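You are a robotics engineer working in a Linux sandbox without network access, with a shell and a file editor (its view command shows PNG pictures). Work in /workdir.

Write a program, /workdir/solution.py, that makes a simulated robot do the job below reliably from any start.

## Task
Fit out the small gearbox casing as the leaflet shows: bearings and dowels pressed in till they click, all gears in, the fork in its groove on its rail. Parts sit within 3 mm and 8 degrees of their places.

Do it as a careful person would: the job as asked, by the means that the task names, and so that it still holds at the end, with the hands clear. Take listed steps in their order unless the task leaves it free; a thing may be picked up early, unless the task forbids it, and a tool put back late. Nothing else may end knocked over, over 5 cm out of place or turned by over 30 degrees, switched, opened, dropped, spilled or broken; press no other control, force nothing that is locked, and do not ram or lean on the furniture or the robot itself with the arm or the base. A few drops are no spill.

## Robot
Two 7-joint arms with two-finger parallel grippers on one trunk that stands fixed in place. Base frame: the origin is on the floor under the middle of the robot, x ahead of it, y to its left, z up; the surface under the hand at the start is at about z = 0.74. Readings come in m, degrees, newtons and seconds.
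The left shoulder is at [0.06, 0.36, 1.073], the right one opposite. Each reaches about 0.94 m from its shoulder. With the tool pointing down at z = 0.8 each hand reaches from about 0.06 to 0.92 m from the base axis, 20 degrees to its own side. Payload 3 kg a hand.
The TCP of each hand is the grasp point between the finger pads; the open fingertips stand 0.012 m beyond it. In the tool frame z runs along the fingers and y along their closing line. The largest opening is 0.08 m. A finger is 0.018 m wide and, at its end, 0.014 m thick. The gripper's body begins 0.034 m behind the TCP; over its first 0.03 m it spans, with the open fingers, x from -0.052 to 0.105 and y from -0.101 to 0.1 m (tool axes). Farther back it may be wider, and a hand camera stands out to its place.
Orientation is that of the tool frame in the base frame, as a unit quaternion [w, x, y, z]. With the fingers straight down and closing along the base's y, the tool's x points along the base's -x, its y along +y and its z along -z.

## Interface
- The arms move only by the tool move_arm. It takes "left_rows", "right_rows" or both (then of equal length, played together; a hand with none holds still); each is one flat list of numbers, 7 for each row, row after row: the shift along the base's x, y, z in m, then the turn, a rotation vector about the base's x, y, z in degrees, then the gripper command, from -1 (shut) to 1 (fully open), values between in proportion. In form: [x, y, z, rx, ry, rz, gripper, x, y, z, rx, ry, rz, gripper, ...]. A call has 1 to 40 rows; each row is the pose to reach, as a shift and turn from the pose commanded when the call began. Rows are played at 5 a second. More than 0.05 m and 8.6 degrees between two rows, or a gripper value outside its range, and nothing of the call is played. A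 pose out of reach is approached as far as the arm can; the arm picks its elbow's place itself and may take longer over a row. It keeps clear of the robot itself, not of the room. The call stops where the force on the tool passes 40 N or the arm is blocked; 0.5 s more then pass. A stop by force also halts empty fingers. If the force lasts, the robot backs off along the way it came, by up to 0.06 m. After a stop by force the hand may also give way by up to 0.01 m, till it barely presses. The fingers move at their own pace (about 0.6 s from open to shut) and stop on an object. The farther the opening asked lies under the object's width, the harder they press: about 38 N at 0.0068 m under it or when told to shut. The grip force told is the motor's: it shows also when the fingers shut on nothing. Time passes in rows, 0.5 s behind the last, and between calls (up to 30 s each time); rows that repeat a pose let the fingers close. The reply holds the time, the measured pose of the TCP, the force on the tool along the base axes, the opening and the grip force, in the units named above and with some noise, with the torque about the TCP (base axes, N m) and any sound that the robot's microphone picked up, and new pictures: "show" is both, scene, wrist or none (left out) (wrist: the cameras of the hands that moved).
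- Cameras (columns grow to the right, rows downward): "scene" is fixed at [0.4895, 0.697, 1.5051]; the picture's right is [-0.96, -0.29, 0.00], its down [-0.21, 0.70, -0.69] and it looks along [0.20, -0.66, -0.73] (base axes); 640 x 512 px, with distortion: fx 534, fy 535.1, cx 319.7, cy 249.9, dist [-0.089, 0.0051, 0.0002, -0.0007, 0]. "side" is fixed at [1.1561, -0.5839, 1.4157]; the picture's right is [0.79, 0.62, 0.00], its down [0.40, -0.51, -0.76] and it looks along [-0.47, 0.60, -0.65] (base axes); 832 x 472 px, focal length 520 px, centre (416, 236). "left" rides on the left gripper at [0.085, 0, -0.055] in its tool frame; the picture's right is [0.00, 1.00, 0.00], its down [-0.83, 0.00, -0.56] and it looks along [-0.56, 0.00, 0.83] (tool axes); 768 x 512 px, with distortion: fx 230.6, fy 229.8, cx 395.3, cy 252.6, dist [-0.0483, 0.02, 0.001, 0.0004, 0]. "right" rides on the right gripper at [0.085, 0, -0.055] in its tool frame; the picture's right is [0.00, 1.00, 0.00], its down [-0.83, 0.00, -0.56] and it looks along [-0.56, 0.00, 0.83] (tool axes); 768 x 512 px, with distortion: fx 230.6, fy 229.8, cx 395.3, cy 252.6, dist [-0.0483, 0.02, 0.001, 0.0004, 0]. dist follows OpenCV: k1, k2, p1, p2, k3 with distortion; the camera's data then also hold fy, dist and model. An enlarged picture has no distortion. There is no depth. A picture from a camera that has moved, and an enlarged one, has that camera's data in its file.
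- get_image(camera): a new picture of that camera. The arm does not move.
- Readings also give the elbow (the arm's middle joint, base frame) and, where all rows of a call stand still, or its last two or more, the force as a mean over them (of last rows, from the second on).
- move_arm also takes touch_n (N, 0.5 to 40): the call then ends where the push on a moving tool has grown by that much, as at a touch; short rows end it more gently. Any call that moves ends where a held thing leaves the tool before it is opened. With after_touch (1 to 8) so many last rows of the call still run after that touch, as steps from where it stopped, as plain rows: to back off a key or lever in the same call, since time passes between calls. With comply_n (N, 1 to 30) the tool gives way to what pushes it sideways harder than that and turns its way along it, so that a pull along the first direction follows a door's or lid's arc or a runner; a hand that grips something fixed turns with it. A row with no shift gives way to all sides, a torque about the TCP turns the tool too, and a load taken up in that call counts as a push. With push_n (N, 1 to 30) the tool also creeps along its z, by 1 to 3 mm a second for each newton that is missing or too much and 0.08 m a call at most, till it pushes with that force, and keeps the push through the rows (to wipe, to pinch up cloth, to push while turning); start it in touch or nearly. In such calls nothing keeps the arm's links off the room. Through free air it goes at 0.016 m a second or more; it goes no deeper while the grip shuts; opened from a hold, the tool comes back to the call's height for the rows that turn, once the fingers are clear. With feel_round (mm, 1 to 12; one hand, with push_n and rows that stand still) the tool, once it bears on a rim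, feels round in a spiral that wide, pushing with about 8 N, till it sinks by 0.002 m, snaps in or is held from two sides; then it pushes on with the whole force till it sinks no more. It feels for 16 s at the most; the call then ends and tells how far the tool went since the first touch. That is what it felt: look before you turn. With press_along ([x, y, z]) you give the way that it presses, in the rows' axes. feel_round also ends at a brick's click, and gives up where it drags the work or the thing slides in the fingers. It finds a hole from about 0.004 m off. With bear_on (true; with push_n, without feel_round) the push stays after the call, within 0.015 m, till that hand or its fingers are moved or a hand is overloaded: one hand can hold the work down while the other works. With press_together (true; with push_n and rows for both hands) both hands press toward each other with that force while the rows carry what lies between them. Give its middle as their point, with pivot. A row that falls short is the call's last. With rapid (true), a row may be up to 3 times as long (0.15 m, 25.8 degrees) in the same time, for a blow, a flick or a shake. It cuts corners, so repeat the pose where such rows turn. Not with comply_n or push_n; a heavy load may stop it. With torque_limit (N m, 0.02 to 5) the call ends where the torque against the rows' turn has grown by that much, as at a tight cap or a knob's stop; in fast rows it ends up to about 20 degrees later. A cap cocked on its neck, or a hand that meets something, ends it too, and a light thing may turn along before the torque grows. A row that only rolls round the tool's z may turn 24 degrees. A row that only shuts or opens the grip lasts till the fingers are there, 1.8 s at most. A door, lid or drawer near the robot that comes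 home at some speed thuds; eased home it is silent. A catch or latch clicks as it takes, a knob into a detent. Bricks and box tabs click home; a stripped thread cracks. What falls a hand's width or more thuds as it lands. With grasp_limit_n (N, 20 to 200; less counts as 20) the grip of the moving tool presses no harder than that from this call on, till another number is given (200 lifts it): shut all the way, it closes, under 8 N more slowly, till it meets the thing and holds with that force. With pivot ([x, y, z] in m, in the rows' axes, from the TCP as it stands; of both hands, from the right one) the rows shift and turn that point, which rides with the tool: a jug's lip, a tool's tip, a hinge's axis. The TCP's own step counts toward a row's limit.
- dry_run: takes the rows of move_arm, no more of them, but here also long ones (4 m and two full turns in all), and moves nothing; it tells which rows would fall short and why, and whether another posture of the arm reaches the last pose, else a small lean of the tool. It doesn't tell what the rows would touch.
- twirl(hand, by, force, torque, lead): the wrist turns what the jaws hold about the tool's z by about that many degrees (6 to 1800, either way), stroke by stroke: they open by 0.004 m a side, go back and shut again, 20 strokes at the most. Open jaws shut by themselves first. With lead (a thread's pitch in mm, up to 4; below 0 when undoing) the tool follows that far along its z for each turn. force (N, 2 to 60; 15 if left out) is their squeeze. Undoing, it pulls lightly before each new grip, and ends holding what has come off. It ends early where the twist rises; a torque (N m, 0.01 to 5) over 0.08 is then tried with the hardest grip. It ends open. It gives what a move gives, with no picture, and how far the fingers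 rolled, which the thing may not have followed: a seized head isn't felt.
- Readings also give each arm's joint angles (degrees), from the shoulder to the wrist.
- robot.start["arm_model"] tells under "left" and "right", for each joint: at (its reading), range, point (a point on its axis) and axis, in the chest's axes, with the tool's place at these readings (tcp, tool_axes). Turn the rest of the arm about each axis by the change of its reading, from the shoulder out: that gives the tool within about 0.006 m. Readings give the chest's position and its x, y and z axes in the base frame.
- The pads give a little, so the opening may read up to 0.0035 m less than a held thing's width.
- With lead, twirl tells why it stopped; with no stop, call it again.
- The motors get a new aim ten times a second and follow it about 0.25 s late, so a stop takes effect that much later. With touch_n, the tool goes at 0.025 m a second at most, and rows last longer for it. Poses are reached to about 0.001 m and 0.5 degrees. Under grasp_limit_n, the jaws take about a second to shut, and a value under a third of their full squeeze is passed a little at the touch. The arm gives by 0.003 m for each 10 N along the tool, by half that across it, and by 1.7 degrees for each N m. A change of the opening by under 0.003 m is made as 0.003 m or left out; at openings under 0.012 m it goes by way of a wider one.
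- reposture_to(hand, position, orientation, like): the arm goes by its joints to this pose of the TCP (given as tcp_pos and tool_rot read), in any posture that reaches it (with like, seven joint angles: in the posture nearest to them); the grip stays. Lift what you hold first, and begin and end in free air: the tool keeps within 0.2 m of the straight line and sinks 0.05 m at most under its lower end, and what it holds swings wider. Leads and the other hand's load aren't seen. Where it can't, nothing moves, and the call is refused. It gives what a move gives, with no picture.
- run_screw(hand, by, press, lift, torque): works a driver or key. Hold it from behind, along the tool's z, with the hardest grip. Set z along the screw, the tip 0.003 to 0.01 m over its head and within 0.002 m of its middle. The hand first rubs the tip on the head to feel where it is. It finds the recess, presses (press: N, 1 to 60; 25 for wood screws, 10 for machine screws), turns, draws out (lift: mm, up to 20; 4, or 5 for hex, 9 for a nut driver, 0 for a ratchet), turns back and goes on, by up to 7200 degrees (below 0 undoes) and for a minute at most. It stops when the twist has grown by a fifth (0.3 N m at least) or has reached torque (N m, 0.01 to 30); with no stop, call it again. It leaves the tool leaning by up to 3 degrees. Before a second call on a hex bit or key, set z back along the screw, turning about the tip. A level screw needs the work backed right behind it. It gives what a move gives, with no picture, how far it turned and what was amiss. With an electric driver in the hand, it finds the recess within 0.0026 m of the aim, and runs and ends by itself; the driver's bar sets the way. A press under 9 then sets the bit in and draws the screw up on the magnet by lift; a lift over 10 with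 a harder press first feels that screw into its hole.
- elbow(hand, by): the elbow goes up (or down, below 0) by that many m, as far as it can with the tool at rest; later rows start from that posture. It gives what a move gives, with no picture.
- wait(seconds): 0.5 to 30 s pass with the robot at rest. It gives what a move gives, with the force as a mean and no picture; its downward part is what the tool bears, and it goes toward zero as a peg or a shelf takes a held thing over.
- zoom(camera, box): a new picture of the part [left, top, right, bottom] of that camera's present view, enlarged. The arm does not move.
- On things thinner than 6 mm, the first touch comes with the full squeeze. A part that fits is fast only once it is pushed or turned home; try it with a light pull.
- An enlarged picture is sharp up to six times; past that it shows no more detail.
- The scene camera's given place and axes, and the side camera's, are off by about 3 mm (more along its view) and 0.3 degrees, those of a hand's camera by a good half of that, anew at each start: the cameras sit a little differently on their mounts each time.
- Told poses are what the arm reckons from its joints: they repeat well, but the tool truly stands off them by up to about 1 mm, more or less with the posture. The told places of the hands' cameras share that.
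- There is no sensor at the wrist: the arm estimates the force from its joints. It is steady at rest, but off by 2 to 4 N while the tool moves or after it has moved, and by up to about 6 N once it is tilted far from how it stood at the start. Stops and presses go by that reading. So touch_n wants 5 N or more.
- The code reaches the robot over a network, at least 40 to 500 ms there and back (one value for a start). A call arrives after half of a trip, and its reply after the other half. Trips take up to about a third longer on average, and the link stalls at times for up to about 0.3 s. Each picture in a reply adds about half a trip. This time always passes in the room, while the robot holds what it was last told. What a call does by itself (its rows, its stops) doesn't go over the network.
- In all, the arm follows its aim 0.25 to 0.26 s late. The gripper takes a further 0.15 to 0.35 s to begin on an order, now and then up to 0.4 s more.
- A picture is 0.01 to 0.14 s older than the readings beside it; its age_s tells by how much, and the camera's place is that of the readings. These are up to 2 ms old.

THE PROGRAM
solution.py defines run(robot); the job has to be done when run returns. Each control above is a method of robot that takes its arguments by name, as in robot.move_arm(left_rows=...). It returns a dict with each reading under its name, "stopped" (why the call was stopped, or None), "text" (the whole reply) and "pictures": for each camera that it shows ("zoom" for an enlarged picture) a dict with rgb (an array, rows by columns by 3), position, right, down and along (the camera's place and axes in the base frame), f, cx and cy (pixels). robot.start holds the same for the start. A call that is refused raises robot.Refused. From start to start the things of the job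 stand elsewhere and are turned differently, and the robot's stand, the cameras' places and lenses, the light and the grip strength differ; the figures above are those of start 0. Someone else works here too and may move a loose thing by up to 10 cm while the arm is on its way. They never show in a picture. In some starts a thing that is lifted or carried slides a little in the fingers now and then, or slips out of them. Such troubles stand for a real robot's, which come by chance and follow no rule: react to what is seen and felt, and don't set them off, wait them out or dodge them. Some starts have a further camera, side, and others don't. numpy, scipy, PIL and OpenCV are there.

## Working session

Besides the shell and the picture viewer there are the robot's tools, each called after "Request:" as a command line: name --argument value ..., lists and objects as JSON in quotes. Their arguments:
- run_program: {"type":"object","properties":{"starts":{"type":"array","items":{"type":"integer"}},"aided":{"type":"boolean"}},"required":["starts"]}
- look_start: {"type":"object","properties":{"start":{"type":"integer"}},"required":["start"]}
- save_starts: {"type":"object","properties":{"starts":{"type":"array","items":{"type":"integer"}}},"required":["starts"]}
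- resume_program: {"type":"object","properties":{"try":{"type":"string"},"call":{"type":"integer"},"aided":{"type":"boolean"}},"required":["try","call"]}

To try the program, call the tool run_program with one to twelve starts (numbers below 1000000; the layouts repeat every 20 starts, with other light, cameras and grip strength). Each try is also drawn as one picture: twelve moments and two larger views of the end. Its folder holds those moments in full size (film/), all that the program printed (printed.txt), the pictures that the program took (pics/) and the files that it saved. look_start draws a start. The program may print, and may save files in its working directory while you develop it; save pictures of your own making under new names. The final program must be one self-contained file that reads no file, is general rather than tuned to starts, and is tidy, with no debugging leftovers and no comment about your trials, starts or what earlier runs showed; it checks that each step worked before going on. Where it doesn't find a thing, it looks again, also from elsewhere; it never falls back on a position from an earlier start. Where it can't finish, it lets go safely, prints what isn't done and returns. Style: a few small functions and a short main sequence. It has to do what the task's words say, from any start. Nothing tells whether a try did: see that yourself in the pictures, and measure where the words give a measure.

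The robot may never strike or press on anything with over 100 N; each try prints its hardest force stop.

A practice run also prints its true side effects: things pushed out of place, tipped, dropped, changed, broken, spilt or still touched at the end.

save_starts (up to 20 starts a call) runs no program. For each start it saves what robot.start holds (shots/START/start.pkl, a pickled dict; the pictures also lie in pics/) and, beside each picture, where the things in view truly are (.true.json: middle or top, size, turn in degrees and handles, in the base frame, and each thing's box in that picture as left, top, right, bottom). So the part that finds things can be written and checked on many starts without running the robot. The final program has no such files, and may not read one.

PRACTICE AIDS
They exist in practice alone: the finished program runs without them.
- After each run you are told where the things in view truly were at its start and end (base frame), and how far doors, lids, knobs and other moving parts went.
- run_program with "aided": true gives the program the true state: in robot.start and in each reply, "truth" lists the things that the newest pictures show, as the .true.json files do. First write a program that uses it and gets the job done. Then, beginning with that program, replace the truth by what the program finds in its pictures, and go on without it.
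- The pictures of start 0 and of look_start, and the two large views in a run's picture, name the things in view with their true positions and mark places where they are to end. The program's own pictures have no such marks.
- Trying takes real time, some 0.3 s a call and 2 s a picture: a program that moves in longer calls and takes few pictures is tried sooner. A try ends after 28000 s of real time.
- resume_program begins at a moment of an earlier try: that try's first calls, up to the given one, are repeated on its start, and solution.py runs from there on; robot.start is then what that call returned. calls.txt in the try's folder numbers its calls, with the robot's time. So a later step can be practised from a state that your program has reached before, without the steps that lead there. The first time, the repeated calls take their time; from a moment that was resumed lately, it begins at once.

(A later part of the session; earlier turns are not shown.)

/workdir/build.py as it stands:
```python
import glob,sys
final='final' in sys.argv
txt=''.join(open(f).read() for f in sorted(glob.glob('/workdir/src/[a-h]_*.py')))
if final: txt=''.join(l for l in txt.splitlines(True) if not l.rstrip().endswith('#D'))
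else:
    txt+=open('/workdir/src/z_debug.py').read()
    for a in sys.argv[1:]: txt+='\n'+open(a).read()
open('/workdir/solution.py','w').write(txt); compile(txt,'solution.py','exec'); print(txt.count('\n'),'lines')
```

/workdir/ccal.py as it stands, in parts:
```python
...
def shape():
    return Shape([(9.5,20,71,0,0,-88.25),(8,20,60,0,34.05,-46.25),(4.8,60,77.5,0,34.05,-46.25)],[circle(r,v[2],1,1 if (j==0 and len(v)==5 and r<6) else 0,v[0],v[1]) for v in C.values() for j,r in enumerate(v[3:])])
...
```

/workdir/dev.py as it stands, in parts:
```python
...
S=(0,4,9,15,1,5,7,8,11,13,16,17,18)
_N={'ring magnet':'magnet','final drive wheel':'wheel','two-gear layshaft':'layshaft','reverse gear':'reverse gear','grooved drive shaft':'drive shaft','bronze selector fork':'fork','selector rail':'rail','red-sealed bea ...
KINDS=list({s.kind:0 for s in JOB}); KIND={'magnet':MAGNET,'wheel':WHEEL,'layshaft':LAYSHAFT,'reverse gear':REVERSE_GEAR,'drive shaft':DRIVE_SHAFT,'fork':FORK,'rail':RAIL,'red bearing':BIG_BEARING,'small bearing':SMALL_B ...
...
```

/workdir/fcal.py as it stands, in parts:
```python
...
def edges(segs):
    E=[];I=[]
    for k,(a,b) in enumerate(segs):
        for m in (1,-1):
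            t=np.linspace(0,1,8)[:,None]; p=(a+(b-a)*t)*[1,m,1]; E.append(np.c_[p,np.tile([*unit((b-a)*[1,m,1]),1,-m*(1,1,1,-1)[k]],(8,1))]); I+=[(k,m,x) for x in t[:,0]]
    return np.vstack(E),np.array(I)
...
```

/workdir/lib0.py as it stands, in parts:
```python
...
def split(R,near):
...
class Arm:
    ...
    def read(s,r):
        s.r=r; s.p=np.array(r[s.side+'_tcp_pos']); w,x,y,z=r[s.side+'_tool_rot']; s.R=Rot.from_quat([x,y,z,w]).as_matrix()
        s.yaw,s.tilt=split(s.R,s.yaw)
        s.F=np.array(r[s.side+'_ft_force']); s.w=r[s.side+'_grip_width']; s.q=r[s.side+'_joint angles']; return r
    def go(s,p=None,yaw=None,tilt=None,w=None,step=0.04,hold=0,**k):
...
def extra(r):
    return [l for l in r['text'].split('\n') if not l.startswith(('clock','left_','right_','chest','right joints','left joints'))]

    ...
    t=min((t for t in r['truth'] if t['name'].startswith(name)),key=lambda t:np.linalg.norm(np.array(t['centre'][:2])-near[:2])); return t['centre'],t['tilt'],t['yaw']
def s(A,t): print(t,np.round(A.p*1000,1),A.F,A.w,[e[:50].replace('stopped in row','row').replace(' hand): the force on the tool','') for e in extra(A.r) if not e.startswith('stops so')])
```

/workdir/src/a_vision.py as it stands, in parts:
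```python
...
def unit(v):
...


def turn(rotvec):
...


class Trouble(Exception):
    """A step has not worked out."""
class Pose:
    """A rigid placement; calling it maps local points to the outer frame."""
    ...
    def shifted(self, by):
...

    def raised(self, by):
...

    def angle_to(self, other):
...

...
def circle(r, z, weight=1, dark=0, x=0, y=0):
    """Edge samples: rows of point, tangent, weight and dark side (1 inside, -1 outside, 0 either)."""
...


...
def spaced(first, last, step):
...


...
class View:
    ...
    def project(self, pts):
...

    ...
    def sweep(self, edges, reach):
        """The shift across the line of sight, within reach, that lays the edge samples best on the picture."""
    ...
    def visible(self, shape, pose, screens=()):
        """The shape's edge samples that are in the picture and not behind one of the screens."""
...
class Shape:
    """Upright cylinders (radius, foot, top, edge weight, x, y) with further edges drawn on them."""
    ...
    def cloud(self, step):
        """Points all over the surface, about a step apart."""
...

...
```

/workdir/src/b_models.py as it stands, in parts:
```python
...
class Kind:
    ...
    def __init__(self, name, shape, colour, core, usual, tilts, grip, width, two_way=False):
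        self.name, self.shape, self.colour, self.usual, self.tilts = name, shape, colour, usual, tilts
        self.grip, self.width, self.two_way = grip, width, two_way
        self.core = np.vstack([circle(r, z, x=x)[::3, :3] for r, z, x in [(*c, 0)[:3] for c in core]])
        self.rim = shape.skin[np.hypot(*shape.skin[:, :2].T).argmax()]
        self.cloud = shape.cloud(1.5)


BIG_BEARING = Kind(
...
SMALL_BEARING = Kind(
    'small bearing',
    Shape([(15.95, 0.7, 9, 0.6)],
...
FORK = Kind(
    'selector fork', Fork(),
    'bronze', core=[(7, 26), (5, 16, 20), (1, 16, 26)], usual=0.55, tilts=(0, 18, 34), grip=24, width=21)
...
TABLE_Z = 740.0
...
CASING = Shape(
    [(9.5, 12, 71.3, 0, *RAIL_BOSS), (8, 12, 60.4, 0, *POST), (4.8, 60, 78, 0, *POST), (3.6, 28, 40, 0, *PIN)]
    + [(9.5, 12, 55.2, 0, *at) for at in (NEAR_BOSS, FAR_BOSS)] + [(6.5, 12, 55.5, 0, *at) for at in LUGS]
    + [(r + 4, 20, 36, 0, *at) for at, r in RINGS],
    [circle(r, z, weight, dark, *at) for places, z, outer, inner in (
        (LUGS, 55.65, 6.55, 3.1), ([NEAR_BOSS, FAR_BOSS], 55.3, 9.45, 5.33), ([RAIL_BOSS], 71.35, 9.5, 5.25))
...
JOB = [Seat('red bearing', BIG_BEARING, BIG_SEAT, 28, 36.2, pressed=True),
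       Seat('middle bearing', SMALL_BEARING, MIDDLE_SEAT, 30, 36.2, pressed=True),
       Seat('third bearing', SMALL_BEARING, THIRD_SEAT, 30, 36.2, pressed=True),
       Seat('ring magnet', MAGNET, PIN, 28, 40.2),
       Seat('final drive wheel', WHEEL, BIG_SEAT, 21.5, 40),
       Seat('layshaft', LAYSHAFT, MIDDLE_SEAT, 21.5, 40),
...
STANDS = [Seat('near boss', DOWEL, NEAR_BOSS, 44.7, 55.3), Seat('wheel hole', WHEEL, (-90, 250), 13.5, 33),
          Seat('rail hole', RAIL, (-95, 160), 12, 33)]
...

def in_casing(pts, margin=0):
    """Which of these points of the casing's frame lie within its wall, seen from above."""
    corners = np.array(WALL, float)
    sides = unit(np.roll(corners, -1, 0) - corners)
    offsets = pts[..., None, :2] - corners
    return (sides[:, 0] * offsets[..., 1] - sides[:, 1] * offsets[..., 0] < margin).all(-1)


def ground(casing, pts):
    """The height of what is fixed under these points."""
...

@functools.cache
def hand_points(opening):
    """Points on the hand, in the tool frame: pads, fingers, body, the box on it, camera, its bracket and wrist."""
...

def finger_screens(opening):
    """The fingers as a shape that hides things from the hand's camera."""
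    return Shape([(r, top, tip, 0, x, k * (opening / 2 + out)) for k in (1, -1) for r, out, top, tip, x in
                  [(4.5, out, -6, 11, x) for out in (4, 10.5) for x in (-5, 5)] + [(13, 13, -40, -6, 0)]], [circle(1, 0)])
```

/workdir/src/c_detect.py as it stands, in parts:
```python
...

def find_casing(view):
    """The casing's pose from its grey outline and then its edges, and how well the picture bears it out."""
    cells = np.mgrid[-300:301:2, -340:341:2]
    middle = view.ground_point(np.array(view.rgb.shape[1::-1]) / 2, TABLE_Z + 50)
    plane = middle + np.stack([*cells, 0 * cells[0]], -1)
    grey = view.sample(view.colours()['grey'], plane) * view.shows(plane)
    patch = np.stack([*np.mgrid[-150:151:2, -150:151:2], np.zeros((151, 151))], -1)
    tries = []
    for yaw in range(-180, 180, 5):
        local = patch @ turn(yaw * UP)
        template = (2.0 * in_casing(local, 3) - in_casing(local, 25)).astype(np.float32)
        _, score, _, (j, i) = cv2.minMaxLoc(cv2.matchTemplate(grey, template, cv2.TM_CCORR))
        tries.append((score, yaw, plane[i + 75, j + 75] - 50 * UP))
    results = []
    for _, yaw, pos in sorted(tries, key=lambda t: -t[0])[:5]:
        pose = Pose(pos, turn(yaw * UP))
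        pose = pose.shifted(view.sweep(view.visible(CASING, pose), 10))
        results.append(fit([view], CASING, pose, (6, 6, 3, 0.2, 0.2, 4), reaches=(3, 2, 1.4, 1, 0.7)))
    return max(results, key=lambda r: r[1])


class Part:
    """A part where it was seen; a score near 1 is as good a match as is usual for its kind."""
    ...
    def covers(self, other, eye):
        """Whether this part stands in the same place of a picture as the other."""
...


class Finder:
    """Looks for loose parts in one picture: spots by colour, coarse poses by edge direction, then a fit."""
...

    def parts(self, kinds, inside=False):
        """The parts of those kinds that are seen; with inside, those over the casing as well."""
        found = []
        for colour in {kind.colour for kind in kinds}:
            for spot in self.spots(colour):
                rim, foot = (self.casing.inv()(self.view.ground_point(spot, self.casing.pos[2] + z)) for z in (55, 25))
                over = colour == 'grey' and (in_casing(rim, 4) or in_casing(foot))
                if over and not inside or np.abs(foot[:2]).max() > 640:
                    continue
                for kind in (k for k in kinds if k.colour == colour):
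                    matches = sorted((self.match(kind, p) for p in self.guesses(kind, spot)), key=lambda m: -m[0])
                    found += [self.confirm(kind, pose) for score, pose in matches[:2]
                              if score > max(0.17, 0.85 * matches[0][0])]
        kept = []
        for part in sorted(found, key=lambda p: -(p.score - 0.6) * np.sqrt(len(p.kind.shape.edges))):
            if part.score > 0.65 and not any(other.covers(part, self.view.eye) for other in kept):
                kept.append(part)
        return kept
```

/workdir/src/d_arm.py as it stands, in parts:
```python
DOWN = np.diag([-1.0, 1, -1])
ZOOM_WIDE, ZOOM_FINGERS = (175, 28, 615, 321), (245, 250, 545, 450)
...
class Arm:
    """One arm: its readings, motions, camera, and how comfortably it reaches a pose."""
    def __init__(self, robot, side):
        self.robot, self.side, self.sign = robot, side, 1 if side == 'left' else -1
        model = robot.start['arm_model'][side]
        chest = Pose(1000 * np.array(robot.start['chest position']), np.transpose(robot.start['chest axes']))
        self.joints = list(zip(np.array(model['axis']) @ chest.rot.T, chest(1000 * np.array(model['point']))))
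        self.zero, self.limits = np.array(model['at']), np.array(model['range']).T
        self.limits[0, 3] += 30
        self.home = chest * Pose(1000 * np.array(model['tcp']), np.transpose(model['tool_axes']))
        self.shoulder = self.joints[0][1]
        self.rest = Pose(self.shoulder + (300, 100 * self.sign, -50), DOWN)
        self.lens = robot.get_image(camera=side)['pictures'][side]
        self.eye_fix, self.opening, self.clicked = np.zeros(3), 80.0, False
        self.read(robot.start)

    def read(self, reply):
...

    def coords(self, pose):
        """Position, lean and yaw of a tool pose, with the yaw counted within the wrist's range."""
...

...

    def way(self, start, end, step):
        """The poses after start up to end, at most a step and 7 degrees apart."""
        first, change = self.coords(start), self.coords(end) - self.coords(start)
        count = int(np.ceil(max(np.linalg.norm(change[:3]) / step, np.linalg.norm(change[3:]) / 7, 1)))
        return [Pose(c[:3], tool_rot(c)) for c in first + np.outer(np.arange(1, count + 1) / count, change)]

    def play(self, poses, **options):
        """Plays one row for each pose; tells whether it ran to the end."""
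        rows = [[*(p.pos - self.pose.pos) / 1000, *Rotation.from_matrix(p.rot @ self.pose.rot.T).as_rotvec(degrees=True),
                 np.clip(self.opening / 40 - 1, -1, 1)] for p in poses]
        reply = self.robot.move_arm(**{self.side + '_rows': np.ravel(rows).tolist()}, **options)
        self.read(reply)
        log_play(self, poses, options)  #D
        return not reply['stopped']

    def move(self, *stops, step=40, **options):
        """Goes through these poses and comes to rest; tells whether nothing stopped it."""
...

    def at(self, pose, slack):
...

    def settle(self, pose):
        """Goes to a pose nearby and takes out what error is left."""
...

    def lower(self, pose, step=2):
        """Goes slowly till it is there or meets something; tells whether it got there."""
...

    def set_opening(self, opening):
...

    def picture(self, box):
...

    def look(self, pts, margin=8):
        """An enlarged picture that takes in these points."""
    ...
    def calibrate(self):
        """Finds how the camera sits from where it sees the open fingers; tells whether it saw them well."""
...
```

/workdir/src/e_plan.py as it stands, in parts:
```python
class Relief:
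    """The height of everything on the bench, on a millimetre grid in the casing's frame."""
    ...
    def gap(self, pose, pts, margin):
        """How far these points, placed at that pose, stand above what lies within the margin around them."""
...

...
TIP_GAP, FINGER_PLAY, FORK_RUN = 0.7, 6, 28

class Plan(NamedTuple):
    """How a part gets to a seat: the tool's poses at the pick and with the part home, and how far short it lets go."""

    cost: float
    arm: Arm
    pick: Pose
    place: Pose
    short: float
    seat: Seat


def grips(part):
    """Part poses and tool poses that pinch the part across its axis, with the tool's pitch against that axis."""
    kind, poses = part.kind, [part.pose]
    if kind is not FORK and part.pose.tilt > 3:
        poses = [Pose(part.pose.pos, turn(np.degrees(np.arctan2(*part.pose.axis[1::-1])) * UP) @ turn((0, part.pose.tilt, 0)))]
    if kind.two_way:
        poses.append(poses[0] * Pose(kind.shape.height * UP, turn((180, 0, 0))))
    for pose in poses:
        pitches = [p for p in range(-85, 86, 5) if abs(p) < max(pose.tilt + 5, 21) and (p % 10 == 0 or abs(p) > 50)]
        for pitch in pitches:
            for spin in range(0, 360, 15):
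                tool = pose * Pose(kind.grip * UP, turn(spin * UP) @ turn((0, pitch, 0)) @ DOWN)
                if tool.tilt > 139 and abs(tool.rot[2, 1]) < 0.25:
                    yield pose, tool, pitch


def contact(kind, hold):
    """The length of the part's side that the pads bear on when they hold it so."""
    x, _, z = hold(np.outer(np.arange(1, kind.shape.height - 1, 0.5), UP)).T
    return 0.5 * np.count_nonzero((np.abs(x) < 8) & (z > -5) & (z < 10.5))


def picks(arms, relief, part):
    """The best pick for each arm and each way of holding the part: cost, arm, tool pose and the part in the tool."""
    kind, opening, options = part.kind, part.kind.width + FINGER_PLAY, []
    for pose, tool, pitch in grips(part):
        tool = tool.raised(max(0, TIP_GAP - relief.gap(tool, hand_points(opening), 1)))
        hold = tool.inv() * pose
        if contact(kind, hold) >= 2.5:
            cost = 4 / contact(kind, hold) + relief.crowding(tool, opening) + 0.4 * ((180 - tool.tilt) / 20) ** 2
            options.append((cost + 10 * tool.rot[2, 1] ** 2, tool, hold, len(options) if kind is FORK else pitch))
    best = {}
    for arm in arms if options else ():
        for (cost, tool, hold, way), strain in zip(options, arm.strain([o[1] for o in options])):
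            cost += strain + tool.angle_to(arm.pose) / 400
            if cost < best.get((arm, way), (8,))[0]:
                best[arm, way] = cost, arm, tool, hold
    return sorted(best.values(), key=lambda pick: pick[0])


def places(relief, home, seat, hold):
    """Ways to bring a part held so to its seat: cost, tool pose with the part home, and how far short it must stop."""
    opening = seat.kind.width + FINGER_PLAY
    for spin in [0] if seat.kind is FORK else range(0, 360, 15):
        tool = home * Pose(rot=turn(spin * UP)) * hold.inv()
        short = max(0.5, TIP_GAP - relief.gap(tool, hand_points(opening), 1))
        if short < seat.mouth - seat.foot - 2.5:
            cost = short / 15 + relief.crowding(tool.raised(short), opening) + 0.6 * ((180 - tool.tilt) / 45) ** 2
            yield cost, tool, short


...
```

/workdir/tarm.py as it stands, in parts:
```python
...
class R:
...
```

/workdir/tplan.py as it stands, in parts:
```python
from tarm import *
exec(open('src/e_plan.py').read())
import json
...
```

View /workdir/m1.png

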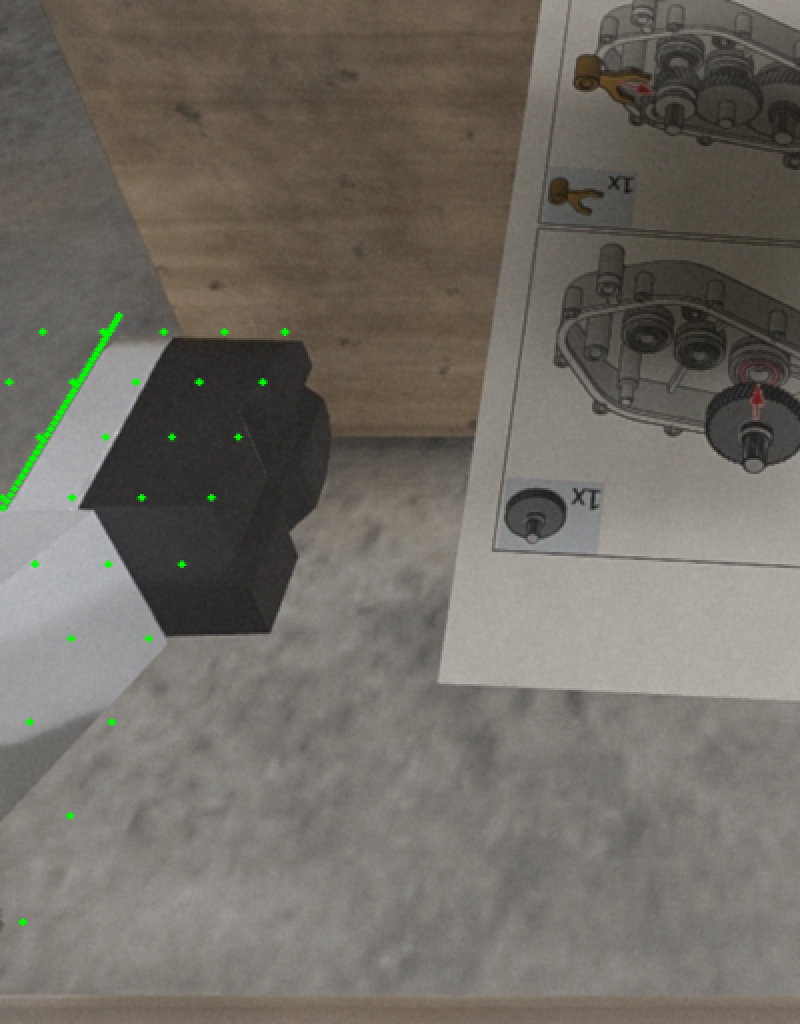

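```bash
cd /workdir; python - <<'E'
p='src/b_models.py'; s=open(p).read()
a=s.index("@functools.cache\ndef hand_points"); b=s.index("def finger_screens")
s=s[:a]+'''def box_points(x0, x1, y1, z0, z1, step):
    """Points on the sides and the far end of a box in the tool frame that reaches from y = 0 to y1."""
    box = np.stack(np.meshgrid(spaced(x0, x1, step), spaced(0, y1, step), spaced(z0, z1, step)), -1).reshape(-1, 3)
    return box[((box == (x0, y1, z1)) | (box == (x1, y1, z1))).any(1)]


@functools.cache
def hand_points(opening):
    """Points on the hand in the tool frame: tapering fingers, body, the box on it, camera, its bracket and wrist."""
    finger = box_points(-9, 9, 14.5, -34, 12, 3)
    finger[:, 1] = opening / 2 + finger[:, 1] * (1 + (12 - finger[:, 2]) / 55)
    half = np.vstack([finger, box_points(-23, 23, 101, -110, -34, 10), box_points(-52, -23, 35, -110, -42, 10),
                      box_points(60, 105, 25, -90, -47, 10), box_points(23, 60, 20, -110, -60, 10),
                      box_points(-48, 48, 40, -260, -80, 16)])
    return np.vstack([half, half * (1, -1, 1)])


'''+s[b:]
open(p,'w').write(s)
p='src/e_plan.py'; s=open(p).read()
s=s.replace("np.arange(1, kind.shape.height - 1, 0.5)","np.arange(1, kind.shape.height, 0.5)").replace("(z < 10.5))","(z < 11.5))")
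open(p,'w').write(s)
E
python tplan.py 0; python tplan.py $(seq 1 19)
```

```text
start 0 [725.   5. 740.]
   red bearing t0 1.7 l pick(y40 t0) place(y-105 t0) short 3.2  | 
   middle bearing t0 1.4 l pick(y-3 t0) place(y-60 t0) short 2.2  | 
   third bearing t0 1.7 r pick(y0 t0) place(y45 t0) short 2.2  | 
   ring magnet t0 1.1 l pick(y3 t0) place(y0 t0) short 0.5  | 
   final drive wheel t38 0.7 l pick(y-12 t8) place(y-15 t30) short 0.5  | 
   layshaft t0 0.3 l pick(y0 t0) place(y-0 t0) short 0.5  | 
   reverse gear t0 0.7 r pick(y0 t0) place(y105 t0) short 0.5  | 
   drive shaft t0 0.4 l pick(y0 t10) place(y-0 t10) short 0.5  | 
   selector fork t18 0.6 r pick(y-33 t8) place(y90 t10) short 0.5  | 
   selector rail t0 0.5 r pick(y0 t0) place(y-0 t0) short 0.5  | 
   far dowel t90 NONE | 2.9 r pick(y33 t15) place(y-75 t75) short 5.5 near boss
   near dowel t90 3.1 r pick(y73 t20) place(y165 t70) short 6.5  | 
   time 2.7
start 1 [575.  55. 740.]
   third bearing t0 1.8 l pick(y-15 t0) place(y-45 t0) short 2.2  | 
   far dowel t90 NONE | 
   near dowel t90 NONE | 
   time 4.1
start 2 [625. -45. 740.]
   third bearing t0 1.8 l pick(y24 t0) place(y45 t0) short 2.2  | 
   far dowel t90 4.3 r pick(y163 t30) place(y135 t60) short 8.2  | 2.9 r pick(y-17 t10) place(y-75 t80) short 4.6 near boss
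   near dowel t90 NONE | 
   time 4.9
start 3 [675.  55. 740.]
   third bearing t0 1.8 r pick(y23 t0) place(y45 t0) short 2.2  | 
   far dowel t90 NONE | 2.9 r pick(y38 t15) place(y-60 t75) short 6.9 near boss
   near dowel t90 3.4 r pick(y21 t15) place(y-60 t75) short 7.6  | 
   time 4.8
start 4 [575.  25. 740.]
   third bearing t0 1.8 r pick(y14 t0) place(y45 t0) short 2.2  | 
   drive shaft t86 2.5 l pick(y-85 t31) place(y-150 t55) short 0.5  | 
   far dowel t90 6.2 r pick(y198 t30) place(y135 t60) short 8.2  | 3.1 r pick(y18 t10) place(y180 t80) short 4.1 near boss
   near dowel t90 3.0 r pick(y102 t15) place(y180 t75) short 5.7  | 
   time 5.1
start 5 [625.  55. 740.]
   third bearing t0 1.7 l pick(y2 t0) place(y45 t0) short 2.2  | 
   far dowel t90 NONE | 
   near dowel t90 3.3 l pick(y-104 t20) place(y-120 t70) short 6.5  | 
   time 3.9
start 6 [625.  55. 740.]
   third bearing t0 1.7 r pick(y0 t0) place(y45 t0) short 2.2  | 
   far dowel t90 NONE | 2.9 r pick(y77 t15) place(y180 t75) short 5.0 near boss
   near dowel t90 2.9 r pick(y22 t15) place(y180 t75) short 5.7  | 
   time 2.9
start 7 [675. -95. 740.]
   third bearing t0 1.8 r pick(y25 t0) place(y45 t0) short 2.2  | 
   far dowel t90 NONE | 4.7 r pick(y93 t40) place(y45 t50) short 7.8 near boss
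   near dowel t90 3.6 r pick(y152 t15) place(y-75 t75) short 6.2  | 
   time 3.9
start 8 [625.   5. 740.]
   third bearing t0 1.8 l pick(y-45 t0) place(y-45 t0) short 2.2  | 
   far dowel t90 NONE | 3.6 l pick(y-126 t10) place(y-150 t80) short 4.1 near boss
   near dowel t90 7.3 r pick(y61 t40) place(y45 t50) short 6.2  | 
   time 3.7
start 9 [525. 105. 740.]
   third bearing t0 1.7 r pick(y0 t0) place(y45 t0) short 2.2  | 
   far dowel t90 NONE | 4.6 l pick(y-108 t10) place(y-105 t80) short 4.1 near boss
   near dowel t90 NONE | 
   time 3.1
start 10 [575. -95. 740.]
   third bearing t0 1.8 r pick(y-4 t0) place(y-45 t0) short 2.2  | 
   far dowel t90 3.2 r pick(y93 t20) place(y120 t70) short 7.0  | 3.1 r pick(y93 t15) place(y-75 t75) short 5.5 near boss
   near dowel t90 4.6 r pick(y80 t35) place(y150 t55) short 8.7  | 
   time 5.0
start 11 [675. 105. 740.]
   third bearing t0 1.8 r pick(y4 t0) place(y45 t0) short 2.2  | 
   far dowel t90 5.5 l pick(y-53 t25) place(y75 t65) short 7.1  | 3.8 l pick(y-53 t25) place(y-120 t65) short 6.4 near boss
   near dowel t90 3.0 r pick(y85 t15) place(y180 t75) short 5.7  | 
   time 2.9
start 12 [625. 105. 740.]
   third bearing t0 1.7 l pick(y0 t0) place(y45 t0) short 2.2  | 
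   far dowel t90 NONE | 2.9 r pick(y87 t15) place(y180 t75) short 5.0 near boss
   near dowel t90 2.9 r pick(y46 t15) place(y180 t75) short 5.7  | 
   time 3.4
start 13 [675.   5. 740.]
   third bearing t0 1.7 r pick(y0 t0) place(y45 t0) short 2.2  | 
   far dowel t90 5.3 l pick(y-98 t30) place(y75 t60) short 7.7  | 3.0 r pick(y82 t20) place(y165 t70) short 5.8 near boss
   near dowel t90 3.1 r pick(y63 t20) place(y165 t70) short 6.5  | 
   time 3.1
start 14 [625. -45. 740.]
   third bearing t0 1.7 r pick(y0 t0) place(y45 t0) short 2.2  | 
   drive shaft t86 2.5 l pick(y-150 t16) place(y-150 t70) short 0.5  | 2.3 l pick(y30 t16) place(y-60 t70) short 0.5 shaft hole
   far dowel t90 4.2 r pick(y16 t30) place(y135 t60) short 8.2  | 2.8 r pick(y16 t15) place(y-75 t75) short 5.5 near boss
   near dowel t90 3.0 r pick(y55 t15) place(y-75 t75) short 6.2  | 
   time 3.5
start 15 [675. -45. 740.]
   third bearing t0 1.8 r pick(y7 t0) place(y45 t0) short 2.2  | 
   drive shaft t86 2.3 l pick(y56 t21) place(y-195 t65) short 0.5  | 
   far dowel t90 6.5 l pick(y-40 t30) place(y75 t60) short 7.7  | 4.7 l pick(y-40 t30) place(y-150 t60) short 7.0 near boss
   near dowel t90 3.2 r pick(y140 t15) place(y-75 t75) short 6.2  | 
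   time 4.0
start 16 [625. -45. 740.]
   third bearing t0 1.8 r pick(y19 t0) place(y45 t0) short 2.2  | 
   far dowel t90 4.2 r pick(y77 t35) place(y135 t55) short 8.7  | 3.0 l pick(y-103 t10) place(y-150 t80) short 4.1 near boss
   near dowel t90 3.3 r pick(y176 t20) place(y165 t70) short 6.5  | 
   time 4.5
start 17 [725.   5. 740.]
   red bearing t0 1.7 r pick(y30 t10) place(y45 t10) short 4.6  | 
   third bearing t0 1.7 r pick(y0 t0) place(y45 t0) short 2.2  | 
   far dowel t90 NONE | 3.0 r pick(y10 t10) place(y-75 t80) short 4.6 near boss
   time 3.9
start 18 [675.  75. 740.]
   red bearing t0 1.8 r pick(y-41 t10) place(y-15 t10) short 4.6  | 
   third bearing t0 1.7 r pick(y0 t0) place(y45 t0) short 2.2  | 
   far dowel t90 NONE | 2.9 r pick(y38 t15) place(y180 t75) short 5.0 near boss
   near dowel t90 3.3 r pick(y5 t15) place(y180 t75) short 5.7  | 
   time 3.9
start 19 [525. -45. 740.]
   third bearing t0 1.8 l pick(y7 t0) place(y-45 t0) short 2.2  | 
   far dowel t90 NONE | 5.1 r pick(y153 t5) place(y-75 t85) short 3.7 near boss
   near dowel t90 3.1 r pick(y-21 t15) place(y-60 t75) short 7.6  | 
   time 4.2
```

```bash
cd /workdir; python - <<'E'
p='src/b_models.py'; s=open(p).read()
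a=s.index("def finger_screens")
s=s[:a]+'''@functools.cache
def hand_screen(opening):
    """The hand as a shape that hides things from its camera."""
    finger = [(4.5, -6, 11, x, out) for out in (4, 10.5) for x in (-5, 5)] + [(11, -22, -6, 0, 13), (11, -36, -22, 0, 17)]
    return Shape([(r, z0, z1, 0, x, k * (opening / 2 + out)) for k in (1, -1) for r, z0, z1, x, out in finger]
                 + [(24, -110, -34, 0, 0, y) for y in range(-80, 81, 20)], [circle(1, 0)])
'''
s=s.replace("        self.cloud = shape.cloud(1.5)\n","        self.cloud = shape.cloud(1.5)\n        self.size = np.ptp(self.cloud, axis=0).max()\n")
open(p,'w').write(s)

p='src/c_detect.py'; s=open(p).read()
a=s.index("def in_casing"); b=s.index("def find_casing"); s=s[:a]+s[b:]
s=s.replace('''    def parts(self, kinds, inside=False):
        """The parts of those kinds that are seen; with inside, those over the casing as well."""''','''    def parts(self, kinds, around, radius, inside):
        """The parts of those kinds that are seen around a point; with inside, those over the casing as well."""''')
s=s.replace('''                if over and not inside or np.abs(foot[:2]).max() > 640:''','''                far = np.linalg.norm((self.casing(foot) - around)[:2]) > radius or np.abs(foot[:2]).max() > 640
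                if far or over and not inside:''')
open(p,'w').write(s)

p='src/e_plan.py'; s=open(p).read()
a=s.index("class Plan("); b=s.index("def grips")
s=s[:a]+'''class Plan(NamedTuple):
    """How a part gets to a seat: the tool's pose at the pick, the part in the tool, and the part in the casing."""

    cost: float
    arm: Arm
    pick: Pose
    hold: Pose
    seat: Seat
    home: Pose


'''+s[b:]
a=s.index("def places(")
s=s[:a]+'''def shortfall(relief, tool, kind):
    """How far above the pose that has the part home the fingers must let go."""
    return max(0.5, TIP_GAP - relief.gap(tool, hand_points(kind.width + FINGER_PLAY), 1))


def places(relief, casing, seat, hold):
    """The cost and the part's pose in the casing for each turn at which a part held so can go into its seat."""
    for spin in [0] if seat.kind is FORK else range(0, 360, 15):
        home = seat.pose * Pose(rot=turn(spin * UP))
        tool = casing * home * hold.inv()
        short = shortfall(relief, tool, seat.kind)
        if short < seat.mouth - seat.foot - 2.5:
            crowding = relief.crowding(tool.raised(short), seat.kind.width + FINGER_PLAY)
            yield short / 15 + crowding + 0.6 * ((180 - tool.tilt) / 45) ** 2, home


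def plans(arms, relief, casing, part, seats):
    """All workable ways to take the part to one of these seats."""
    options = [Plan(cost + more, arm, pick, hold, seat, home) for cost, arm, pick, hold in picks(arms, relief, part)
               for seat in seats for more, home in places(relief, casing, seat, hold)]
    for arm in {plan.arm for plan in options}:
        own = [(plan, casing * plan.home * plan.hold.inv()) for plan in options if plan.arm is arm]
        for (plan, place), strain in zip(own, arm.strain([place for _, place in own])):
            if strain < 6:
                yield plan._replace(cost=plan.cost + strain + plan.pick.angle_to(place) / 800)
'''
s=s.replace("            cost += strain + tool.angle_to(arm.pose) / 400\n","            cost += strain + arm.effort(tool)\n")
open(p,'w').write(s)

p='src/d_arm.py'; s=open(p).read()
s=s.replace('''    def way(self, start''','''    def effort(self, pose):
        """A small cost for the way to a pose."""
        change = self.coords(pose) - self.coords(self.pose)
        return np.linalg.norm(change[:3]) / 1500 + np.linalg.norm(change[3:]) / 400

    def way(self, start''')
open(p,'w').write(s)
E
cat > src/f_bench.py <<'E'


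SIGHT = unit(CAMERA_AXES[2] - 0.33 * CAMERA_AXES[1])
SURVEY = [(-45, y, 12) for y in range(-380, 480, 170)]


def levelled(pose, pivot):
    """The pose without its tilt; the pivot, a point of its own frame, stays where it is."""
    rot = turn(pose.yaw * UP)
    return Pose(pose(pivot) - rot @ pivot, rot)


def at_rest(kind, pose):
    """The pose made exactly upright or lying where it is nearly so."""
    middle = kind.core.mean(0)
    for tilt in (0, 90):
        if abs(pose.tilt - tilt) < 110 / kind.size:
            rot = turn(unit(np.cross(UP, pose.axis)) * (tilt - pose.tilt)) @ pose.rot
            return Pose(pose(middle) - rot @ middle, rot)
    return None


class Bench:
    """What is known of the casing and the parts, and the moving and looking that keep it up to date."""

    def __init__(self, robot):
        self.arms = [Arm(robot, 'left'), Arm(robot, 'right')]
        self.casing, self.loose, self.fitted = None, [], {}

    def relief(self, target=None):
        return Relief(self.casing, self.loose + list(self.fitted.values()), target)

    def screens(self, arm, but=None):
        """What may stand between the arm's camera and a thing."""
        return [(hand_screen(round(arm.width)), arm.pose), (CASING, self.casing)] + [
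            (part.kind.shape, part.pose) for part in self.loose + list(self.fitted.values())
            if part is not but and np.linalg.norm((part.middle - arm.pose.pos)[:2]) < 160]

    def travel(self, arm, goal, load=None):
        """Brings an arm to a pose over everything in between; the other arm stands back first."""
        for other in self.arms:
            if other is not arm and goal is not arm.rest and not other.at(other.rest, 10):
                self.travel(other, other.rest)
        stops = [goal]
        if self.casing:
            relief, pts = self.relief(), hand_points(round(max(arm.width, arm.opening)))
            pts = pts if load is None else np.vstack([pts, load])
            height = max(p.pos[2] - relief.gap(p, pts, 8) for p in [arm.pose] + arm.way(arm.pose, goal, 15)) + 18
            corners = [p.raised(height - p.pos[2]) for p in (arm.pose, goal) if p.pos[2] < height - 2]
            stops = [p for p in corners for _ in range(2)] + stops
        if not arm.move(*stops, step=40 if load is None else 30) or not arm.at(goal, 5):
            raise Trouble('the hand did not get where it was to go')

    def go_to_best(self, options, arms=None):
        """Brings the arm that suits to the cheapest of these costs and tool poses."""
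        relief, (costs, tools) = self.relief(), zip(*options)
        costs = np.add(costs, [relief.crowding(tool, 0) for tool in tools])
        totals = [(cost + arm.effort(tool) + 1.5 * (arm not in (arms or self.arms)), arm, tool) for arm in self.arms
                  for cost, tool in zip(costs + arm.strain(tools), tools)]
        total, arm, tool = min(totals, key=lambda t: t[0])
        if total > 10:
            raise Trouble('the place is out of reach')
        self.travel(arm, tool)
        return arm

    def view_of(self, target, distance, yaw=0, arms=None):
        """Looks at a point from that far off, with the hand at about that yaw."""
        options = []
        for more in range(-180, 180, 30):
            for pitch in (0, -15):
                rot = turn((yaw + more) * UP) @ turn((0, pitch, 0)) @ DOWN
                options.append((abs(more) / 60 - pitch / 20, Pose(target - rot @ (CAMERA_AT + distance * SIGHT), rot)))
        arm = self.go_to_best(options, arms)
        if arm.opening < 80:
            arm.set_opening(80)
        return arm, arm.picture(ZOOM_WIDE)

    def start(self):
        """Calibrates the cameras, finds the casing and surveys the parts."""
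        for arm in self.arms:
            for shift in ((0, 0, 0), (-60, 0, 0), (-40, -120 * arm.sign, 30), (100, -60 * arm.sign, 0), (0, 0, 0)):
                if arm.calibrate():
                    break
                self.travel(arm, arm.rest.shifted(shift))
        self.find_casing()
        for spot in SURVEY:
            self.inspect(self.casing(spot), 300, 210)

    def find_casing(self):
        for arm, x, y in ((0, 535, 0), (1, 535, -150), (0, 535, 200), (1, 650, -100), (0, 400, 100)):
            self.travel(self.arms[arm], Pose((x, y, TABLE_Z + 350), DOWN))
            pose, quality = find_casing(self.arms[arm].picture(ZOOM_WIDE))
            note('casing', pose.pos, pose.yaw, quality)  #D
            if quality > 0.4:
                self.casing = levelled(pose, 50 * UP)
                _, view = self.view_of(self.casing(45 * UP), 190)
                if self.refit_casing(view, 50 * UP, [(CASING, self.casing)], reaches=(3, 2, 1.2, 0.7, 0.4)):
                    return
        raise Trouble('the casing was not found')

    def refit_casing(self, view, pivot, screens, reaches=(1.8, 1.2, 0.7, 0.4, 0.3)):
        """Places the casing anew from a picture, truest at the pivot; tells whether the picture bore it out."""
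        pose, quality = fit([view], CASING, self.casing, (2, 2, 1.5, 0.25, 0.25, 0.5), Pose(self.casing(pivot)),
                            screens, reaches)
        note('refit', pose(pivot) - self.casing(pivot), pose.yaw, pose.tilt, quality)  #D
        show('casing', view, CASING, pose, screens)  #D
        if quality > 0.25:
            self.casing = levelled(pose, np.array(pivot))
        return quality > 0.25

    def inspect(self, target, distance, radius, yaw=0, arms=None, inside=False):
        """Looks for loose parts around a point and notes them; gives the arm, the picture and the parts seen."""
        arm, view = self.view_of(target, distance, yaw, arms)
        kinds = {seat.kind for seat in JOB if seat not in self.fitted}
        seen = [part for part in Finder(view, self.casing).parts(kinds, target, radius, inside)
                if not any(other.covers(part, view.eye) for other in self.fitted.values())]
        for part in seen:
            same = [old for old in self.loose if part.covers(old, view.eye) or old.covers(part, view.eye)]
            if distance < 250 or all(old.score < part.score for old in same):
                self.loose = [old for old in self.loose if old not in same] + [part]
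        show_parts(self, view, seen)  #D
        return arm, view, seen

    def candidates(self, kind):
        """The parts noted of that kind, best first, with a search all over the bench whenever none is left."""
        spots = [(self.casing(np.add(spot, shift)), yaw) for yaw, shift in ((0, (0, 85, 0)), (180, (-10, 0, 0)))
                 for spot in SURVEY]
        while True:
            parts = [part for part in self.loose if part.kind is kind]
            if parts:
                yield max(parts, key=lambda part: part.score)
            elif spots:
                spot, yaw = spots.pop(0)
                self.inspect(spot, 260, 210, yaw)
            else:
                return

    def locate(self, seat):
        """Finds a part for that seat and makes sure of it from close by; gives the arm, its picture and the part."""
        for noted in self.candidates(seat.kind):
            ends = np.array([noted.middle, self.casing(seat.pose.pos)])
            nearer = min(self.arms, key=lambda arm: np.linalg.norm(ends - arm.shoulder, axis=1).max())
            inside = in_casing(self.casing.inv()(noted.middle), 15)
            arm, view, seen = self.inspect(noted.middle, 190, 140, arms=[nearer], inside=inside)
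            self.loose = [part for part in self.loose if part is not noted]
            for part in seen:
                if part.kind is seat.kind and np.linalg.norm(part.middle - noted.middle) < 25:
                    return arm, view, part
        raise Trouble(f'no {seat.kind.name} was found')

    def look_close(self, arm, part, earlier):
        """Measures a part from where the hand stands, together with earlier pictures of it."""
        kind, screens = part.kind, self.screens(arm, part)
        view = arm.look(part.pose(kind.shape.skin))
        pose = part.pose.shifted(view.sweep(view.visible(kind.shape, part.pose, screens), 3))
        pose, quality = fit([view], kind.shape, pose, (2, 2, 2, 4, 4, 4), screens=screens)
        note('close', kind.name, quality / kind.usual, pose(kind.core.mean(0)) - part.middle, pose.tilt)  #D
        show('close', view, kind.shape, pose, screens)  #D
        if quality < 0.4 * kind.usual:
            raise Trouble(f'the {kind.name} is no longer where it was seen')
        views = [*earlier, view]
        pose, _ = fit(views, kind.shape, pose, (2, 2, 2, 4, 4, 4), screens=screens[1:])
        if at_rest(kind, pose):
            pose, _ = fit(views, kind.shape, at_rest(kind, pose), (1, 1, 1, 0.02, 0.02, 3), screens=screens[1:])
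        part.pose, part.middle = pose, pose(kind.core.mean(0))
        compare('part', self, arm, kind, pose)  #D
E
cat > src/g_work.py <<'E'


def choose_plan(bench, part, seat, arms):
    """The best way to the seat, or else to a hole where the part can be taken anew."""
    relief = bench.relief(part)
    stands = [s for s in STANDS if s.kind is part.kind and s.at != seat.at and not any(
        np.linalg.norm((p.middle - bench.casing(s.pose.pos))[:2]) < 25 for p in bench.loose)]
    options = list(plans(arms, relief, bench.casing, part, [seat] + stands))
    if not options:
        raise Trouble(f'there is no room to take the {part.kind.name}')
    plan = min(options, key=lambda plan: plan.cost + 1.5 * (plan.seat != seat))
    note_plan(bench, plan)  #D
    return plan


def pick(bench, seat):
    """Finds a part for the seat and grips it; gives the plan that it was taken by."""
    looker, view, part = bench.locate(seat)
    plan = choose_plan(bench, part, seat, bench.arms)
    arm, kind = plan.arm, part.kind
    arm.opening = kind.width + FINGER_PLAY
    bench.travel(arm, plan.pick.raised(42))
    bench.look_close(arm, part, [view] if arm is looker else [])
    plan = choose_plan(bench, part, seat, [arm])
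    bench.travel(arm, plan.pick.raised(42))
    arm.settle(plan.pick.raised(20))
    if not arm.lower(plan.pick, step=4):
        raise Trouble(f'the fingers met something at the {kind.name}')
    arm.set_opening(0)
    if not holds(arm, kind):
        raise Trouble(f'the fingers missed the {kind.name}')
    bench.loose.remove(part)
    return plan._replace(hold=centred(arm.pose.inv() * part.pose, kind))


def holds(arm, kind):
    return abs(arm.width - (kind.width - 1)) < 2.5


def centred(hold, kind):
    """The part in the tool once the pads have pushed its axis into the plane between them."""
    point = (kind.grip - 6) * UP
    rot = turn(np.degrees(np.cross(hold.axis, unit(hold.axis * (1, 0, 1))))) @ hold.rot
    return Pose(hold(point) * (1, 0, 1) - rot @ point, rot)


def look_in_hand(arm, kind, hold):
    """Measures how the part sits in the fingers."""
    if not holds(arm, kind):
        raise Trouble(f'the {kind.name} has slipped out')
    screens = [(hand_screen(round(arm.width)), arm.pose)]
    view = arm.look((arm.pose * hold)(kind.shape.skin), margin=12)
    pivot = hold(hold.inv()(6 * UP) * UP)
    frame = arm.pose * Pose(pivot, np.c_[np.cross((0, 1, 0), hold.axis), (0, 1, 0), hold.axis])
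    pose, quality = fit([view], kind.shape, arm.pose * hold, (0.6, 0.15, 0.8, 0.2, 1, 3), frame, screens)
    note_hold(arm, kind, hold, pose, frame, quality)  #D
    show('hand', view, kind.shape, pose, screens)  #D
    return arm.pose.inv() * pose


def aim(bench, plan):
    """Measures the casing and the part in the hand; gives the plan with the part as it is held now."""
    arm, seat = plan.arm, plan.seat
    hold = look_in_hand(arm, seat.kind, plan.hold)
    mouth = np.array([*seat.at, seat.mouth])
    near = CASING.edges[np.linalg.norm(CASING.edges[:, :3] - mouth, axis=1) < 110, :3]
    if len(near):
        view = arm.look(bench.casing(near), margin=4)
        bench.refit_casing(view, mouth, bench.screens(arm) + [(seat.kind.shape, arm.pose * hold)])
    return plan._replace(hold=hold)


def carry(bench, plan):
    """Brings the part over its seat and lines it up; gives the plan and the tool's pose with the part home."""
    arm, seat = plan.arm, plan.seat
    back = -FORK_RUN * (seat.kind is FORK) * bench.casing.rot[:, 1]
    entry = seat.mouth - seat.foot

    def place():
        return bench.casing * plan.home * plan.hold.inv()

    bench.travel(arm, place().shifted(back).raised(entry + 45), plan.hold(seat.kind.shape.skin))
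    plan = aim(bench, plan)
    arm.settle(place().shifted(back).raised(entry + 45))
    if not arm.lower(place().shifted(back).raised(entry + 10), step=5):
        raise Trouble(f'the {seat.kind.name} met something over its seat')
    plan = aim(bench, plan)
    return plan, place()


def insert(bench, plan, place):
    """Lowers the part into its seat, feeling round for the hole if it stands on the rim."""
    arm, seat = plan.arm, plan.seat
    short = shortfall(bench.relief(), place, seat.kind)
    arm.settle(place.raised(seat.mouth - seat.foot + 3))
    compare('over', bench, arm, seat.kind, arm.pose * plan.hold)  #D
    if not arm.lower(place.raised(short)):
        arm.play([arm.pose] * 5, push_n=12, feel_round=3, press_along=[0, 0, -1])
    note('depth', arm.pose.pos - place.pos, short)  #D
    if arm.pose.pos[2] - place.pos[2] > short + 2:
        raise Trouble(f'the {seat.kind.name} did not go in')


def slide_in(bench, plan, place):
    """Slides the fork sideways into its groove and lowers it on the rail's boss."""
    arm, level = plan.arm, place.raised(1.6)
    start = level.shifted(-FORK_RUN * bench.casing.rot[:, 1])
    arm.settle(start.raised(12))
    arm.settle(start)
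    if not arm.lower(level):
        arm.move(level, step=2, comply_n=4)
    if not arm.at(level, 2):
        raise Trouble('the fork did not go into its groove')
    arm.settle(place.raised(0.6))


def check(bench, arm, seat, home):
    """Looks whether the part that was let go sits in its seat; gives it as it is seen."""
    kind, screens = seat.kind, bench.screens(arm)
    view = arm.look(home(kind.shape.skin))
    pose, quality = fit([view], kind.shape, home, (1, 1, 2, 2, 2, 2), screens=screens, reaches=(1.8, 1.2, 0.7, 0.4))
    off = home.inv() * pose
    note('check', seat.name, quality / kind.usual, off(kind.core.mean(0)) - kind.core.mean(0), off.tilt)  #D
    show('check', view, kind.shape, pose, screens)  #D
    compare('check', bench, arm, kind, pose)  #D
    return Part(kind, pose), quality > 0.4 * kind.usual and np.linalg.norm(off.pos) < 3 and off.tilt < 6


def press(bench, seat):
    """Presses a part home with the shut fingers till it clicks."""
    top = bench.casing((*seat.at, seat.foot + seat.kind.shape.height + 1))
    arm = bench.go_to_best([(0, Pose(top + 42 * UP, turn(yaw * UP) @ DOWN)) for yaw in range(0, 360, 15)])
    goal = Pose(top + 12 * UP, arm.pose.rot)
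    arm.set_opening(0)
    arm.settle(goal.raised(12))
    arm.lower(goal.raised(1.5), step=3)
    arm.play([arm.pose] * 12, push_n=30)
    note('press', arm.pose.pos - goal.pos, arm.clicked)  #D
    arm.move(goal.raised(30))
    if not any(arm.clicked for arm in bench.arms):
        raise Trouble(f'the {seat.name} did not click')


def fit_part(bench, seat):
    """One go at a seat: it ends with the part home, or stood where it can be taken anew."""
    for arm in bench.arms:
        arm.clicked = False
    plan, place = carry(bench, pick(bench, seat))
    (slide_in if seat.kind is FORK else insert)(bench, plan, place)
    arm = plan.arm
    arm.set_opening(seat.kind.width + FINGER_PLAY)
    arm.move(arm.pose.raised(42), step=15)
    part, seated = check(bench, arm, plan.seat, place * plan.hold)
    if not seated or plan.seat != seat:
        bench.loose.append(part)
        return
    bench.fitted[seat] = Part(seat.kind, bench.casing * seat.pose)
    if seat.pressed:
        press(bench, seat)
E
cat > src/h_main.py <<'E'


def run(robot):
    bench = Bench(robot)
    watch(bench, robot)  #D
    try:
        bench.start()
        for seat in JOB:
            for _ in range(4):
                if seat not in bench.fitted:
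                    note('=====', seat.name)  #D
                    fit_part(bench, seat)
    except Trouble as trouble:
        print(trouble)
    for arm in bench.arms:
        bench.travel(arm, arm.rest)
    finish(bench)  #D
E
cat > src/z_debug.py <<'E'


import pickle, time
DBG = dict(n=0, truth={}, t0=time.process_time(), clock=0)
TRUE_NAME = {'ring magnet': 'ring magnet', 'final drive wheel': 'final drive wheel', 'layshaft': 'two-gear layshaft', 'reverse gear': 'reverse gear', 'drive shaft': 'grooved drive shaft', 'selector fork': 'bronze selector fork', 'selector rail': 'selector rail', 'red bearing': 'red-sealed bearing', 'small bearing': 'small sealed bearing', 'dowel': 'locating dowel'}
LOG = open('log.txt', 'w', buffering=1)
def fmt(x):
    if isinstance(x, (str, bool, np.bool_)) or x is None: return str(x)
    if np.ndim(x): return '(' + ' '.join('%.1f' % v if abs(v) > 5 else '%.2f' % v for v in x) + ')'
    return '%.2f' % x
def note(*a): LOG.write('%5.0f ' % DBG['clock'] + ' '.join(map(fmt, a)) + '\n')
class Spy:
    def __init__(s, robot): s.robot = robot
    def __getattr__(s, k):
        v = getattr(s.robot, k)
        if k not in ('move_arm', 'zoom'): return v
        def f(**kw):
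            r = v(**kw); DBG['clock'] = r.get('clock', DBG['clock']); DBG['calls'] = DBG.get('calls', 0) + 1
            if k == 'zoom': DBG['truth'] = r.get('truth', []); DBG['pic'] = r['pictures']['zoom']; DBG['z'] = DBG.get('z', 0) + 1
            return r
        return f
def watch(bench, robot):
    DBG['bench'] = bench
    for a in bench.arms: a.robot = Spy(robot)
def log_play(arm, poses, options):
    r = arm.reply
    extra = [l[:150] for l in r['text'].split('\n') if not l.startswith(('clock', 'left_', 'right_', 'chest', 'right joints', 'left joints', 'stops so', 'truth'))]
    err = arm.pose.pos - poses[-1].pos
    if options or extra or np.abs(err).max() > 1.5:
        note('   mv', arm.side[0], str(len(poses)), ','.join(options), 'at', arm.pose.pos, 'err', err, arm.pose.angle_to(poses[-1]), 'F', r[arm.side + '_ft_force'], 'w', arm.width, ' | '.join(extra))
def overlay(view, E, im=None):
    im = view.rgb.copy() if im is None else im
    for u in view.project(E[:, :3]): cv2.circle(im, tuple((u * 16).astype(int).tolist()), 18, (0, 255, 0), -1, cv2.LINE_AA, 4)
    return im
def keep(tag, im, data):
    DBG['n'] += 1; name = 'd%03d_%s' % (DBG['n'], tag); cv2.imwrite(name + '.jpg', im[:, :, ::-1]); note('      pic', name, 'call', str(DBG['calls'] + 2))
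    DBG.setdefault('data', {})[name] = dict(data, P={k: v for k, v in DBG['pic'].items() if k != 'rgb'}, z=DBG['z'], truth=DBG['truth'])
    pickle.dump(DBG['data'], open('data.pkl', 'wb'))
def pz(p): return (p.pos, p.rot)
def show(tag, view, shape, pose, screens):
    b = DBG['bench']
    keep(tag, overlay(view, view.visible(shape, pose, screens)), dict(pose=pz(pose), eye=view.eye, casing=pz(b.casing), width=[a.width for a in b.arms], tools=[pz(a.pose) for a in b.arms], hold=DBG.get('hold')))
def show_parts(bench, view, seen):
    im = view.rgb.copy()
    for p in seen:
        overlay(view, view.visible(p.kind.shape, p.pose)[::2], im); u = view.project(p.middle).astype(int)
        cv2.putText(im, '%s %.2f' % (p.kind.name[:12], p.score), (int(u[0]) - 30, int(u[1]) - 25), 0, 0.45, (255, 255, 0), 1, cv2.LINE_AA)
    note('seen', '; '.join('%s %.2f %s t%.0f' % (p.kind.name, p.score, fmt(bench.casing.inv()(p.middle)), p.pose.tilt) for p in seen))
    keep('seen', im, dict(eye=view.eye, casing=pz(bench.casing)))
def compare(tag, bench, arm, kind, pose):
    c = pose([20, 0, 14] if kind is FORK else [0, 0, round(kind.shape.height + 0.6) / 2])
    T = [t for t in DBG['truth'] if t['name'] == TRUE_NAME[kind.name]]
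    low = pose(kind.cloud); low = (low[:, 2] - ground(bench.casing, low)).min()
    msg = ['  ', tag, 'est', c, 'tilt', pose.tilt, 'low', low]
    if T and tag != 'over':
        t = min(T, key=lambda t: np.linalg.norm(np.array(t['centre']) * 1000 - c)); msg += ['est-true', c - np.array(t['centre']) * 1000, 'true tilt', t['tilt']]
    note(*msg)
def note_plan(bench, p):
    place = bench.casing * p.home * p.hold.inv()
    note('plan %.1f %s pick(y%.0f t%.0f) place(y%.0f t%.0f) -> %s contact %.1f' % (p.cost, p.arm.side[0], p.arm.coords(p.pick)[5], 180 - p.pick.tilt, p.arm.coords(place)[5], 180 - place.tilt, p.seat.name, contact(p.seat.kind, p.hold)))
def note_hold(arm, kind, hold, pose, frame, quality):
    d = frame.inv() * pose * (arm.pose * hold).inv() * frame
    DBG['hold'] = (kind.name, pz(hold))
    note('hold', quality / kind.usual, 'shift', d.pos, 'rot', Rotation.from_matrix(d.rot).as_rotvec(degrees=True), 'w', arm.width)
    compare('hand', DBG['bench'], arm, kind, pose)
def finish(bench):
    print('fitted', len(bench.fitted), 'clock', DBG['clock'], 'cpu %.0f' % (time.process_time() - DBG['t0']), 'calls', DBG['calls'])
E
python build.py
```

```text
1253 lines
```

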